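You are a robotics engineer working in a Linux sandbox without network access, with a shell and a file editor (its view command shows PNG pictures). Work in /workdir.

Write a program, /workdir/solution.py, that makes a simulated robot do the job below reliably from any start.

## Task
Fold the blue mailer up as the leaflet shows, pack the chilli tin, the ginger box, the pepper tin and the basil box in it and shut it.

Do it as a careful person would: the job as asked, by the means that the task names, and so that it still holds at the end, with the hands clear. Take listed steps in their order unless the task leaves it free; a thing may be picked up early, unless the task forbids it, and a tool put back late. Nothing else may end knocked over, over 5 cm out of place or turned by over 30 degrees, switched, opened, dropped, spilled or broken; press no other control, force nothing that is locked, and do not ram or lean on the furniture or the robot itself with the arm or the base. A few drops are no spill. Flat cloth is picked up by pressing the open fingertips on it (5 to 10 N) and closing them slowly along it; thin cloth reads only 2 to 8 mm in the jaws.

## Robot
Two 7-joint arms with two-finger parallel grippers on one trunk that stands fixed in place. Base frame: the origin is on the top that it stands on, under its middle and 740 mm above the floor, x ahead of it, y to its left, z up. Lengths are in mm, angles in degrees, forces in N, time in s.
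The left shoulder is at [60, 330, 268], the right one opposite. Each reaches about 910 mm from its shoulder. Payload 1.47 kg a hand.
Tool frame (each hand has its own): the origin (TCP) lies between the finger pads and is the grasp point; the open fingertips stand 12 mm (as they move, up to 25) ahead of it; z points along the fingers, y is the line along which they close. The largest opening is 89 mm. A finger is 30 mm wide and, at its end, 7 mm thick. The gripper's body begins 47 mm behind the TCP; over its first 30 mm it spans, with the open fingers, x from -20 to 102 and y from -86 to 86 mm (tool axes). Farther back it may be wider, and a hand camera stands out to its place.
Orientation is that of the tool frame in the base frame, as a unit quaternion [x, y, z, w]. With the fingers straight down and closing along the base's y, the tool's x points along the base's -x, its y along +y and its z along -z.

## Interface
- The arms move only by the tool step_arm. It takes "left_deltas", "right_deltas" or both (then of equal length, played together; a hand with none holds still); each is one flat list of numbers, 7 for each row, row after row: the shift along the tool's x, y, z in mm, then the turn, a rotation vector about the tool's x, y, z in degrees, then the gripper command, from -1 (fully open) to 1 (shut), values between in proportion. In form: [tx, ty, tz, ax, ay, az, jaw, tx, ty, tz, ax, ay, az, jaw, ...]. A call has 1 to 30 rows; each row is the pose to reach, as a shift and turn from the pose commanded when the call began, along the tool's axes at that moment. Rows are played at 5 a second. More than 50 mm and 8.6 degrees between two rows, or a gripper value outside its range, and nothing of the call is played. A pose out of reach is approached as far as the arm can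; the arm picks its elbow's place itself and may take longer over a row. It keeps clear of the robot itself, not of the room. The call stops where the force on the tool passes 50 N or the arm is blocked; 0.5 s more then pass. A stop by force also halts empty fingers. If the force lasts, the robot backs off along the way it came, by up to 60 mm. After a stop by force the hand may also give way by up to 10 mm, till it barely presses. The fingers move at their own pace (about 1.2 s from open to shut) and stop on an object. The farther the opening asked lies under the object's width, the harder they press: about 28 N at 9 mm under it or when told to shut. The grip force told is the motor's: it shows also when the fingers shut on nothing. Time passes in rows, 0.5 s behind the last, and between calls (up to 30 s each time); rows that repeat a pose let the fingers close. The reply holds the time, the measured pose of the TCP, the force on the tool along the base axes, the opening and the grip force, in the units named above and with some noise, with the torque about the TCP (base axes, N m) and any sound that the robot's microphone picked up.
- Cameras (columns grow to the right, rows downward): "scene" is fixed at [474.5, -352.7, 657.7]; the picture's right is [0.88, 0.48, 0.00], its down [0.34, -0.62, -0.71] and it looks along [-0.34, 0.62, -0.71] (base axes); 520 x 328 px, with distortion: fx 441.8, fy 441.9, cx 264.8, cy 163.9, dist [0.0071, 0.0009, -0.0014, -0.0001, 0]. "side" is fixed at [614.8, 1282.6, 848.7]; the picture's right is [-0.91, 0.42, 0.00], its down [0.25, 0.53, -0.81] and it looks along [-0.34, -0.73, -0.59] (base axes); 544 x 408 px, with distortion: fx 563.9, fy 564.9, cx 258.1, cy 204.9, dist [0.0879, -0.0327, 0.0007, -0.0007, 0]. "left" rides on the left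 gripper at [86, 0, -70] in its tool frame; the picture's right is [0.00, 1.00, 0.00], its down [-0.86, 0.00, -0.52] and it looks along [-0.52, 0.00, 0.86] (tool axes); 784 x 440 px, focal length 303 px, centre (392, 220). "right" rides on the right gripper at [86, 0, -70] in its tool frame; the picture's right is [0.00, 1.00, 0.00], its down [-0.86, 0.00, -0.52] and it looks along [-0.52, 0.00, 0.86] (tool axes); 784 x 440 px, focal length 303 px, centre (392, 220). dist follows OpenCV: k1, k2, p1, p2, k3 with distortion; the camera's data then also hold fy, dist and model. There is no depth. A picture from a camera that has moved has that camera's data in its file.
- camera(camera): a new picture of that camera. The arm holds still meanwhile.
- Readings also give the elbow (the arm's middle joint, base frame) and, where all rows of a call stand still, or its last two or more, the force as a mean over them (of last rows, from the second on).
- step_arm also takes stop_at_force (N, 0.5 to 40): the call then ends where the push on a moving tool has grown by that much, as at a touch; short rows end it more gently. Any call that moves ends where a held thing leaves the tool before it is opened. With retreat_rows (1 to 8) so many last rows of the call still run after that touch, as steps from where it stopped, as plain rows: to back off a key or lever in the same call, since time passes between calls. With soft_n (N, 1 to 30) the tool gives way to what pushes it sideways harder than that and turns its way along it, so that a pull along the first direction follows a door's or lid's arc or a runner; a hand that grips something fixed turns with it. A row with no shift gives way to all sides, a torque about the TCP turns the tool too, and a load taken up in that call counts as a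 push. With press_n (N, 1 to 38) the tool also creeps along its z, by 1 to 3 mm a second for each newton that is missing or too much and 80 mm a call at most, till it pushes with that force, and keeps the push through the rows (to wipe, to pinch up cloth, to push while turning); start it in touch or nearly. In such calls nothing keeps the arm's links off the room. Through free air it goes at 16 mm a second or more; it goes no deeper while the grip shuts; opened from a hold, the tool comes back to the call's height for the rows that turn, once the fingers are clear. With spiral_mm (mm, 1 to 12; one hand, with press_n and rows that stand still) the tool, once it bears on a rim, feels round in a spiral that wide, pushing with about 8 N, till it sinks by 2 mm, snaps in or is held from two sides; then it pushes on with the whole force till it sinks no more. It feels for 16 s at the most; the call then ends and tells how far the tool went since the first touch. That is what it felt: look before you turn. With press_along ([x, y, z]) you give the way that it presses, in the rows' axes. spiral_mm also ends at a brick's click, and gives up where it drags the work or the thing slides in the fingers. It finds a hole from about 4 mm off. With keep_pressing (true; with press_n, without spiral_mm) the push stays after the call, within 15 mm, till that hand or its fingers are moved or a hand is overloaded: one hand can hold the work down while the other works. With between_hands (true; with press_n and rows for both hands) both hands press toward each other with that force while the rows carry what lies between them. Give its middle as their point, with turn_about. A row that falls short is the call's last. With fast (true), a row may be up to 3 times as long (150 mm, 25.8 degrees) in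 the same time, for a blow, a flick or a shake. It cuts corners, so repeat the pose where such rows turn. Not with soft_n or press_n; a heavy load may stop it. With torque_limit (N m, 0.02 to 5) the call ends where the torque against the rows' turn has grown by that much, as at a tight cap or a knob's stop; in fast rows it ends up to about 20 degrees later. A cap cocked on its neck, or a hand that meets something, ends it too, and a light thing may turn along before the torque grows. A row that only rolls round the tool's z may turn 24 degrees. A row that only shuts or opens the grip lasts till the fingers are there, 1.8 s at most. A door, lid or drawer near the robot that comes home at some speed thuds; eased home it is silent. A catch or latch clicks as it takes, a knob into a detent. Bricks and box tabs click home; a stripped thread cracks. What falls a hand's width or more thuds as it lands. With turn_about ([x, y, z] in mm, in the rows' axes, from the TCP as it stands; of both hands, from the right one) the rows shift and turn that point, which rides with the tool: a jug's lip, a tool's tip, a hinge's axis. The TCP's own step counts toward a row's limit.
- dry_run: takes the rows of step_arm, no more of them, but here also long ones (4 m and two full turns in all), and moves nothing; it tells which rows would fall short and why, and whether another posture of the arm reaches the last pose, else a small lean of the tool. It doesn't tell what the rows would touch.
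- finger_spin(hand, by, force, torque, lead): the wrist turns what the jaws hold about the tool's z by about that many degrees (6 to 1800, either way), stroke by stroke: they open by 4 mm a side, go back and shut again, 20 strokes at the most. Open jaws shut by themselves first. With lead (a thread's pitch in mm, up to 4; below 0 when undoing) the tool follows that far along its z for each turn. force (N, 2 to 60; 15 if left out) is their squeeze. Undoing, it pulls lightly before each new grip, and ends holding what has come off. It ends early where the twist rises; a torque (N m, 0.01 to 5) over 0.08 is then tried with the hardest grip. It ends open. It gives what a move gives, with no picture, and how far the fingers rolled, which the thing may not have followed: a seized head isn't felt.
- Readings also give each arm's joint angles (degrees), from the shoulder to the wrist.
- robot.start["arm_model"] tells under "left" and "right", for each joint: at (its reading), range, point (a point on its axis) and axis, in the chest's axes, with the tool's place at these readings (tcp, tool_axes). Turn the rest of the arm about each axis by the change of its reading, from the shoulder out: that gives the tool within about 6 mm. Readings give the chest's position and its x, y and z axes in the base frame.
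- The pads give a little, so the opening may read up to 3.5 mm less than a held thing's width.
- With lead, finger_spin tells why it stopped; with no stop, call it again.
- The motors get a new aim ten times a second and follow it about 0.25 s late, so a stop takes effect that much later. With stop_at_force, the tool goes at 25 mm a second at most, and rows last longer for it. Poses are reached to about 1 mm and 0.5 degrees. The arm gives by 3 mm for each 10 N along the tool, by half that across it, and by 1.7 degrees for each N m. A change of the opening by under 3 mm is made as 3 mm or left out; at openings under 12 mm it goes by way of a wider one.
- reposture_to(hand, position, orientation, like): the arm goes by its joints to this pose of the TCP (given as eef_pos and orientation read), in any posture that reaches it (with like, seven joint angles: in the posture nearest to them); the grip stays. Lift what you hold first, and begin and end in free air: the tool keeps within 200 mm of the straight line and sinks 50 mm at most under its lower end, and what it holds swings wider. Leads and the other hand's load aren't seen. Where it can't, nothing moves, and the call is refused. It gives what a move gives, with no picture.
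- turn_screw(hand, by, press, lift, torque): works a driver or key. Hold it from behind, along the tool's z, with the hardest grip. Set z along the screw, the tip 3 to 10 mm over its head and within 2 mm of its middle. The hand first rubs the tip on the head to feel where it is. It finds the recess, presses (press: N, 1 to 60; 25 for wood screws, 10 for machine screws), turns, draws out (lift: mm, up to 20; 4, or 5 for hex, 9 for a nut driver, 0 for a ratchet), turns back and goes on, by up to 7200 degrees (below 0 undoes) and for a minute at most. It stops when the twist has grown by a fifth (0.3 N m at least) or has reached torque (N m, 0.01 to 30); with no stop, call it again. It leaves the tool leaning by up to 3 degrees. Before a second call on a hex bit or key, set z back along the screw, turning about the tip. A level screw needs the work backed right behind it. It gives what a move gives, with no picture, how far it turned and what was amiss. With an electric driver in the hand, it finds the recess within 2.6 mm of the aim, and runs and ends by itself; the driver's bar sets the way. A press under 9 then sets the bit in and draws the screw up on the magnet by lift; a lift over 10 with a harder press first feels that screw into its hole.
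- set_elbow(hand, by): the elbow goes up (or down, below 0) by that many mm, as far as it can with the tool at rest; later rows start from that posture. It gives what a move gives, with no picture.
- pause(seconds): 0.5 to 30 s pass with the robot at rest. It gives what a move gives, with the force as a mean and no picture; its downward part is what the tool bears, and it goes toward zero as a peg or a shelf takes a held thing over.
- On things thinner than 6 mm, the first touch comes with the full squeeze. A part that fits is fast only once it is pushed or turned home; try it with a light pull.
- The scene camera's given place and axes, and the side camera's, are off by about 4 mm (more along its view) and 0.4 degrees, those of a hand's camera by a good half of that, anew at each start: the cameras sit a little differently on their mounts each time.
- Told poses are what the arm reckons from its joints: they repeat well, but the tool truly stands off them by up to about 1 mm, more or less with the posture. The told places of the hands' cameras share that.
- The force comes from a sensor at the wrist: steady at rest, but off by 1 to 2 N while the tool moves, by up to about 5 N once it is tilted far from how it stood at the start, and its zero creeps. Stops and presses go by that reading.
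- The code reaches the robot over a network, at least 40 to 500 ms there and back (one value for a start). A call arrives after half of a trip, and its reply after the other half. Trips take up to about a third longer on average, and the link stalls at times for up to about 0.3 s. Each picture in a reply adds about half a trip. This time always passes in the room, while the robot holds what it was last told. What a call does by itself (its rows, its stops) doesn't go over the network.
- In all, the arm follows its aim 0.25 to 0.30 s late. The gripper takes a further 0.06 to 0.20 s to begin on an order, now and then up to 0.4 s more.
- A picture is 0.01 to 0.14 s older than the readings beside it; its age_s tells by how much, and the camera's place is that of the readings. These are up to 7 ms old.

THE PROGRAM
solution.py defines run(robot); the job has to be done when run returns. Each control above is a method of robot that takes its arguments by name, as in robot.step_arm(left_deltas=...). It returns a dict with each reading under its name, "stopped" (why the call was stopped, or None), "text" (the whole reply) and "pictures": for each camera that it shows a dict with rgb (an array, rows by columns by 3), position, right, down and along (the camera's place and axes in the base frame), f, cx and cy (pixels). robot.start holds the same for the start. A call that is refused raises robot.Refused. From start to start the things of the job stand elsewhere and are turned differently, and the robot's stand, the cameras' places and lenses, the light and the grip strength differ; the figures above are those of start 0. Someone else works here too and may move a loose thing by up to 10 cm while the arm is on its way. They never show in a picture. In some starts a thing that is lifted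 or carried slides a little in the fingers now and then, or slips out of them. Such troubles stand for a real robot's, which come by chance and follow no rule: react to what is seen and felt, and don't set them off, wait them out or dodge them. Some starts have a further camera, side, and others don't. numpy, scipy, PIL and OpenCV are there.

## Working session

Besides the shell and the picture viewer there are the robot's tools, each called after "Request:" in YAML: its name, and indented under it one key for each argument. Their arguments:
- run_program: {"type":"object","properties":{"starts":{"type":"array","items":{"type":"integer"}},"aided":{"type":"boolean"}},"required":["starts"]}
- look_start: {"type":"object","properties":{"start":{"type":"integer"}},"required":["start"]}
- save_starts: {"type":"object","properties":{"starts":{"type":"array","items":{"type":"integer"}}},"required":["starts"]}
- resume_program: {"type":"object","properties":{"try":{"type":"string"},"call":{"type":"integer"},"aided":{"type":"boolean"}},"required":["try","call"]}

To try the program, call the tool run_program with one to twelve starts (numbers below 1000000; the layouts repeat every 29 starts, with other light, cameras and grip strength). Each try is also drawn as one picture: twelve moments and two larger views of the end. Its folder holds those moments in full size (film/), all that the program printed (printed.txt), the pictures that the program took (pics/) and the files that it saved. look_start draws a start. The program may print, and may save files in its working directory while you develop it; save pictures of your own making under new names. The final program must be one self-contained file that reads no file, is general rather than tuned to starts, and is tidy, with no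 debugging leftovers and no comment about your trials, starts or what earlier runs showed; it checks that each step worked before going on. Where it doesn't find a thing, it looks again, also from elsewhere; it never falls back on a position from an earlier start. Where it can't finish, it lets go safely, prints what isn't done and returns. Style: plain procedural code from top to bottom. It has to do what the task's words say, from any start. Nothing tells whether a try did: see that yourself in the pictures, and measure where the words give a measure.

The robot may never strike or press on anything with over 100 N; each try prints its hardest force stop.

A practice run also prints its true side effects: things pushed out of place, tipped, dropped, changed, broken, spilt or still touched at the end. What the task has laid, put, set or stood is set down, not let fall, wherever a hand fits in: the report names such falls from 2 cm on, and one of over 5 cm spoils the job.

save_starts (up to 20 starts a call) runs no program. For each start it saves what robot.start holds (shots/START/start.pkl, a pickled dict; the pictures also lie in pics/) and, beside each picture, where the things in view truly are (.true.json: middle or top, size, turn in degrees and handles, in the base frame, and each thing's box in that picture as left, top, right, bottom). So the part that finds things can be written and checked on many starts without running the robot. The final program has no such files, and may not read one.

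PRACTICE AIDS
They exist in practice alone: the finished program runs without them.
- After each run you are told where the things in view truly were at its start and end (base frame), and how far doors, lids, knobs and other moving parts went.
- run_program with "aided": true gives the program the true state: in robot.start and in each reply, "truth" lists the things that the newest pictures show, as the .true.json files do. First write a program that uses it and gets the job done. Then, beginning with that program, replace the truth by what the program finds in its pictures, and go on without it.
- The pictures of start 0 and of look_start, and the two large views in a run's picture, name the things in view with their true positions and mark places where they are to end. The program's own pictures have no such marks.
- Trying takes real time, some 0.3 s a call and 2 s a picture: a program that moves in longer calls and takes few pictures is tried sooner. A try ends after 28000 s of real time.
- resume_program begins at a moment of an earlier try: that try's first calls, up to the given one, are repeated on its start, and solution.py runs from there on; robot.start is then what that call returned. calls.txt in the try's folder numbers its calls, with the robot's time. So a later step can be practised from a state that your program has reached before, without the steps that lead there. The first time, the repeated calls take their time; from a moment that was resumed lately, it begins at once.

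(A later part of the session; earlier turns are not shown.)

View /tmp/ends.png

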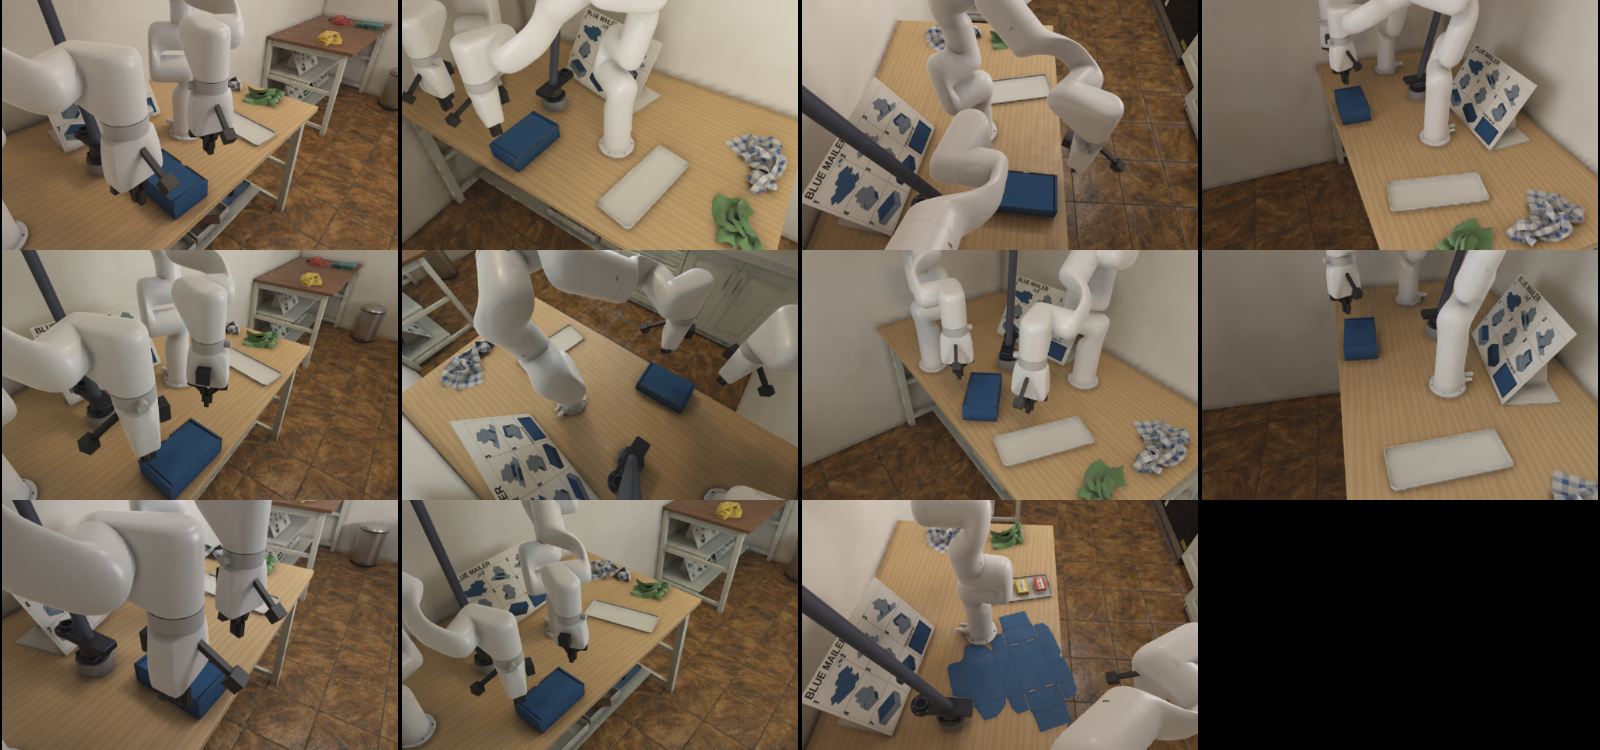

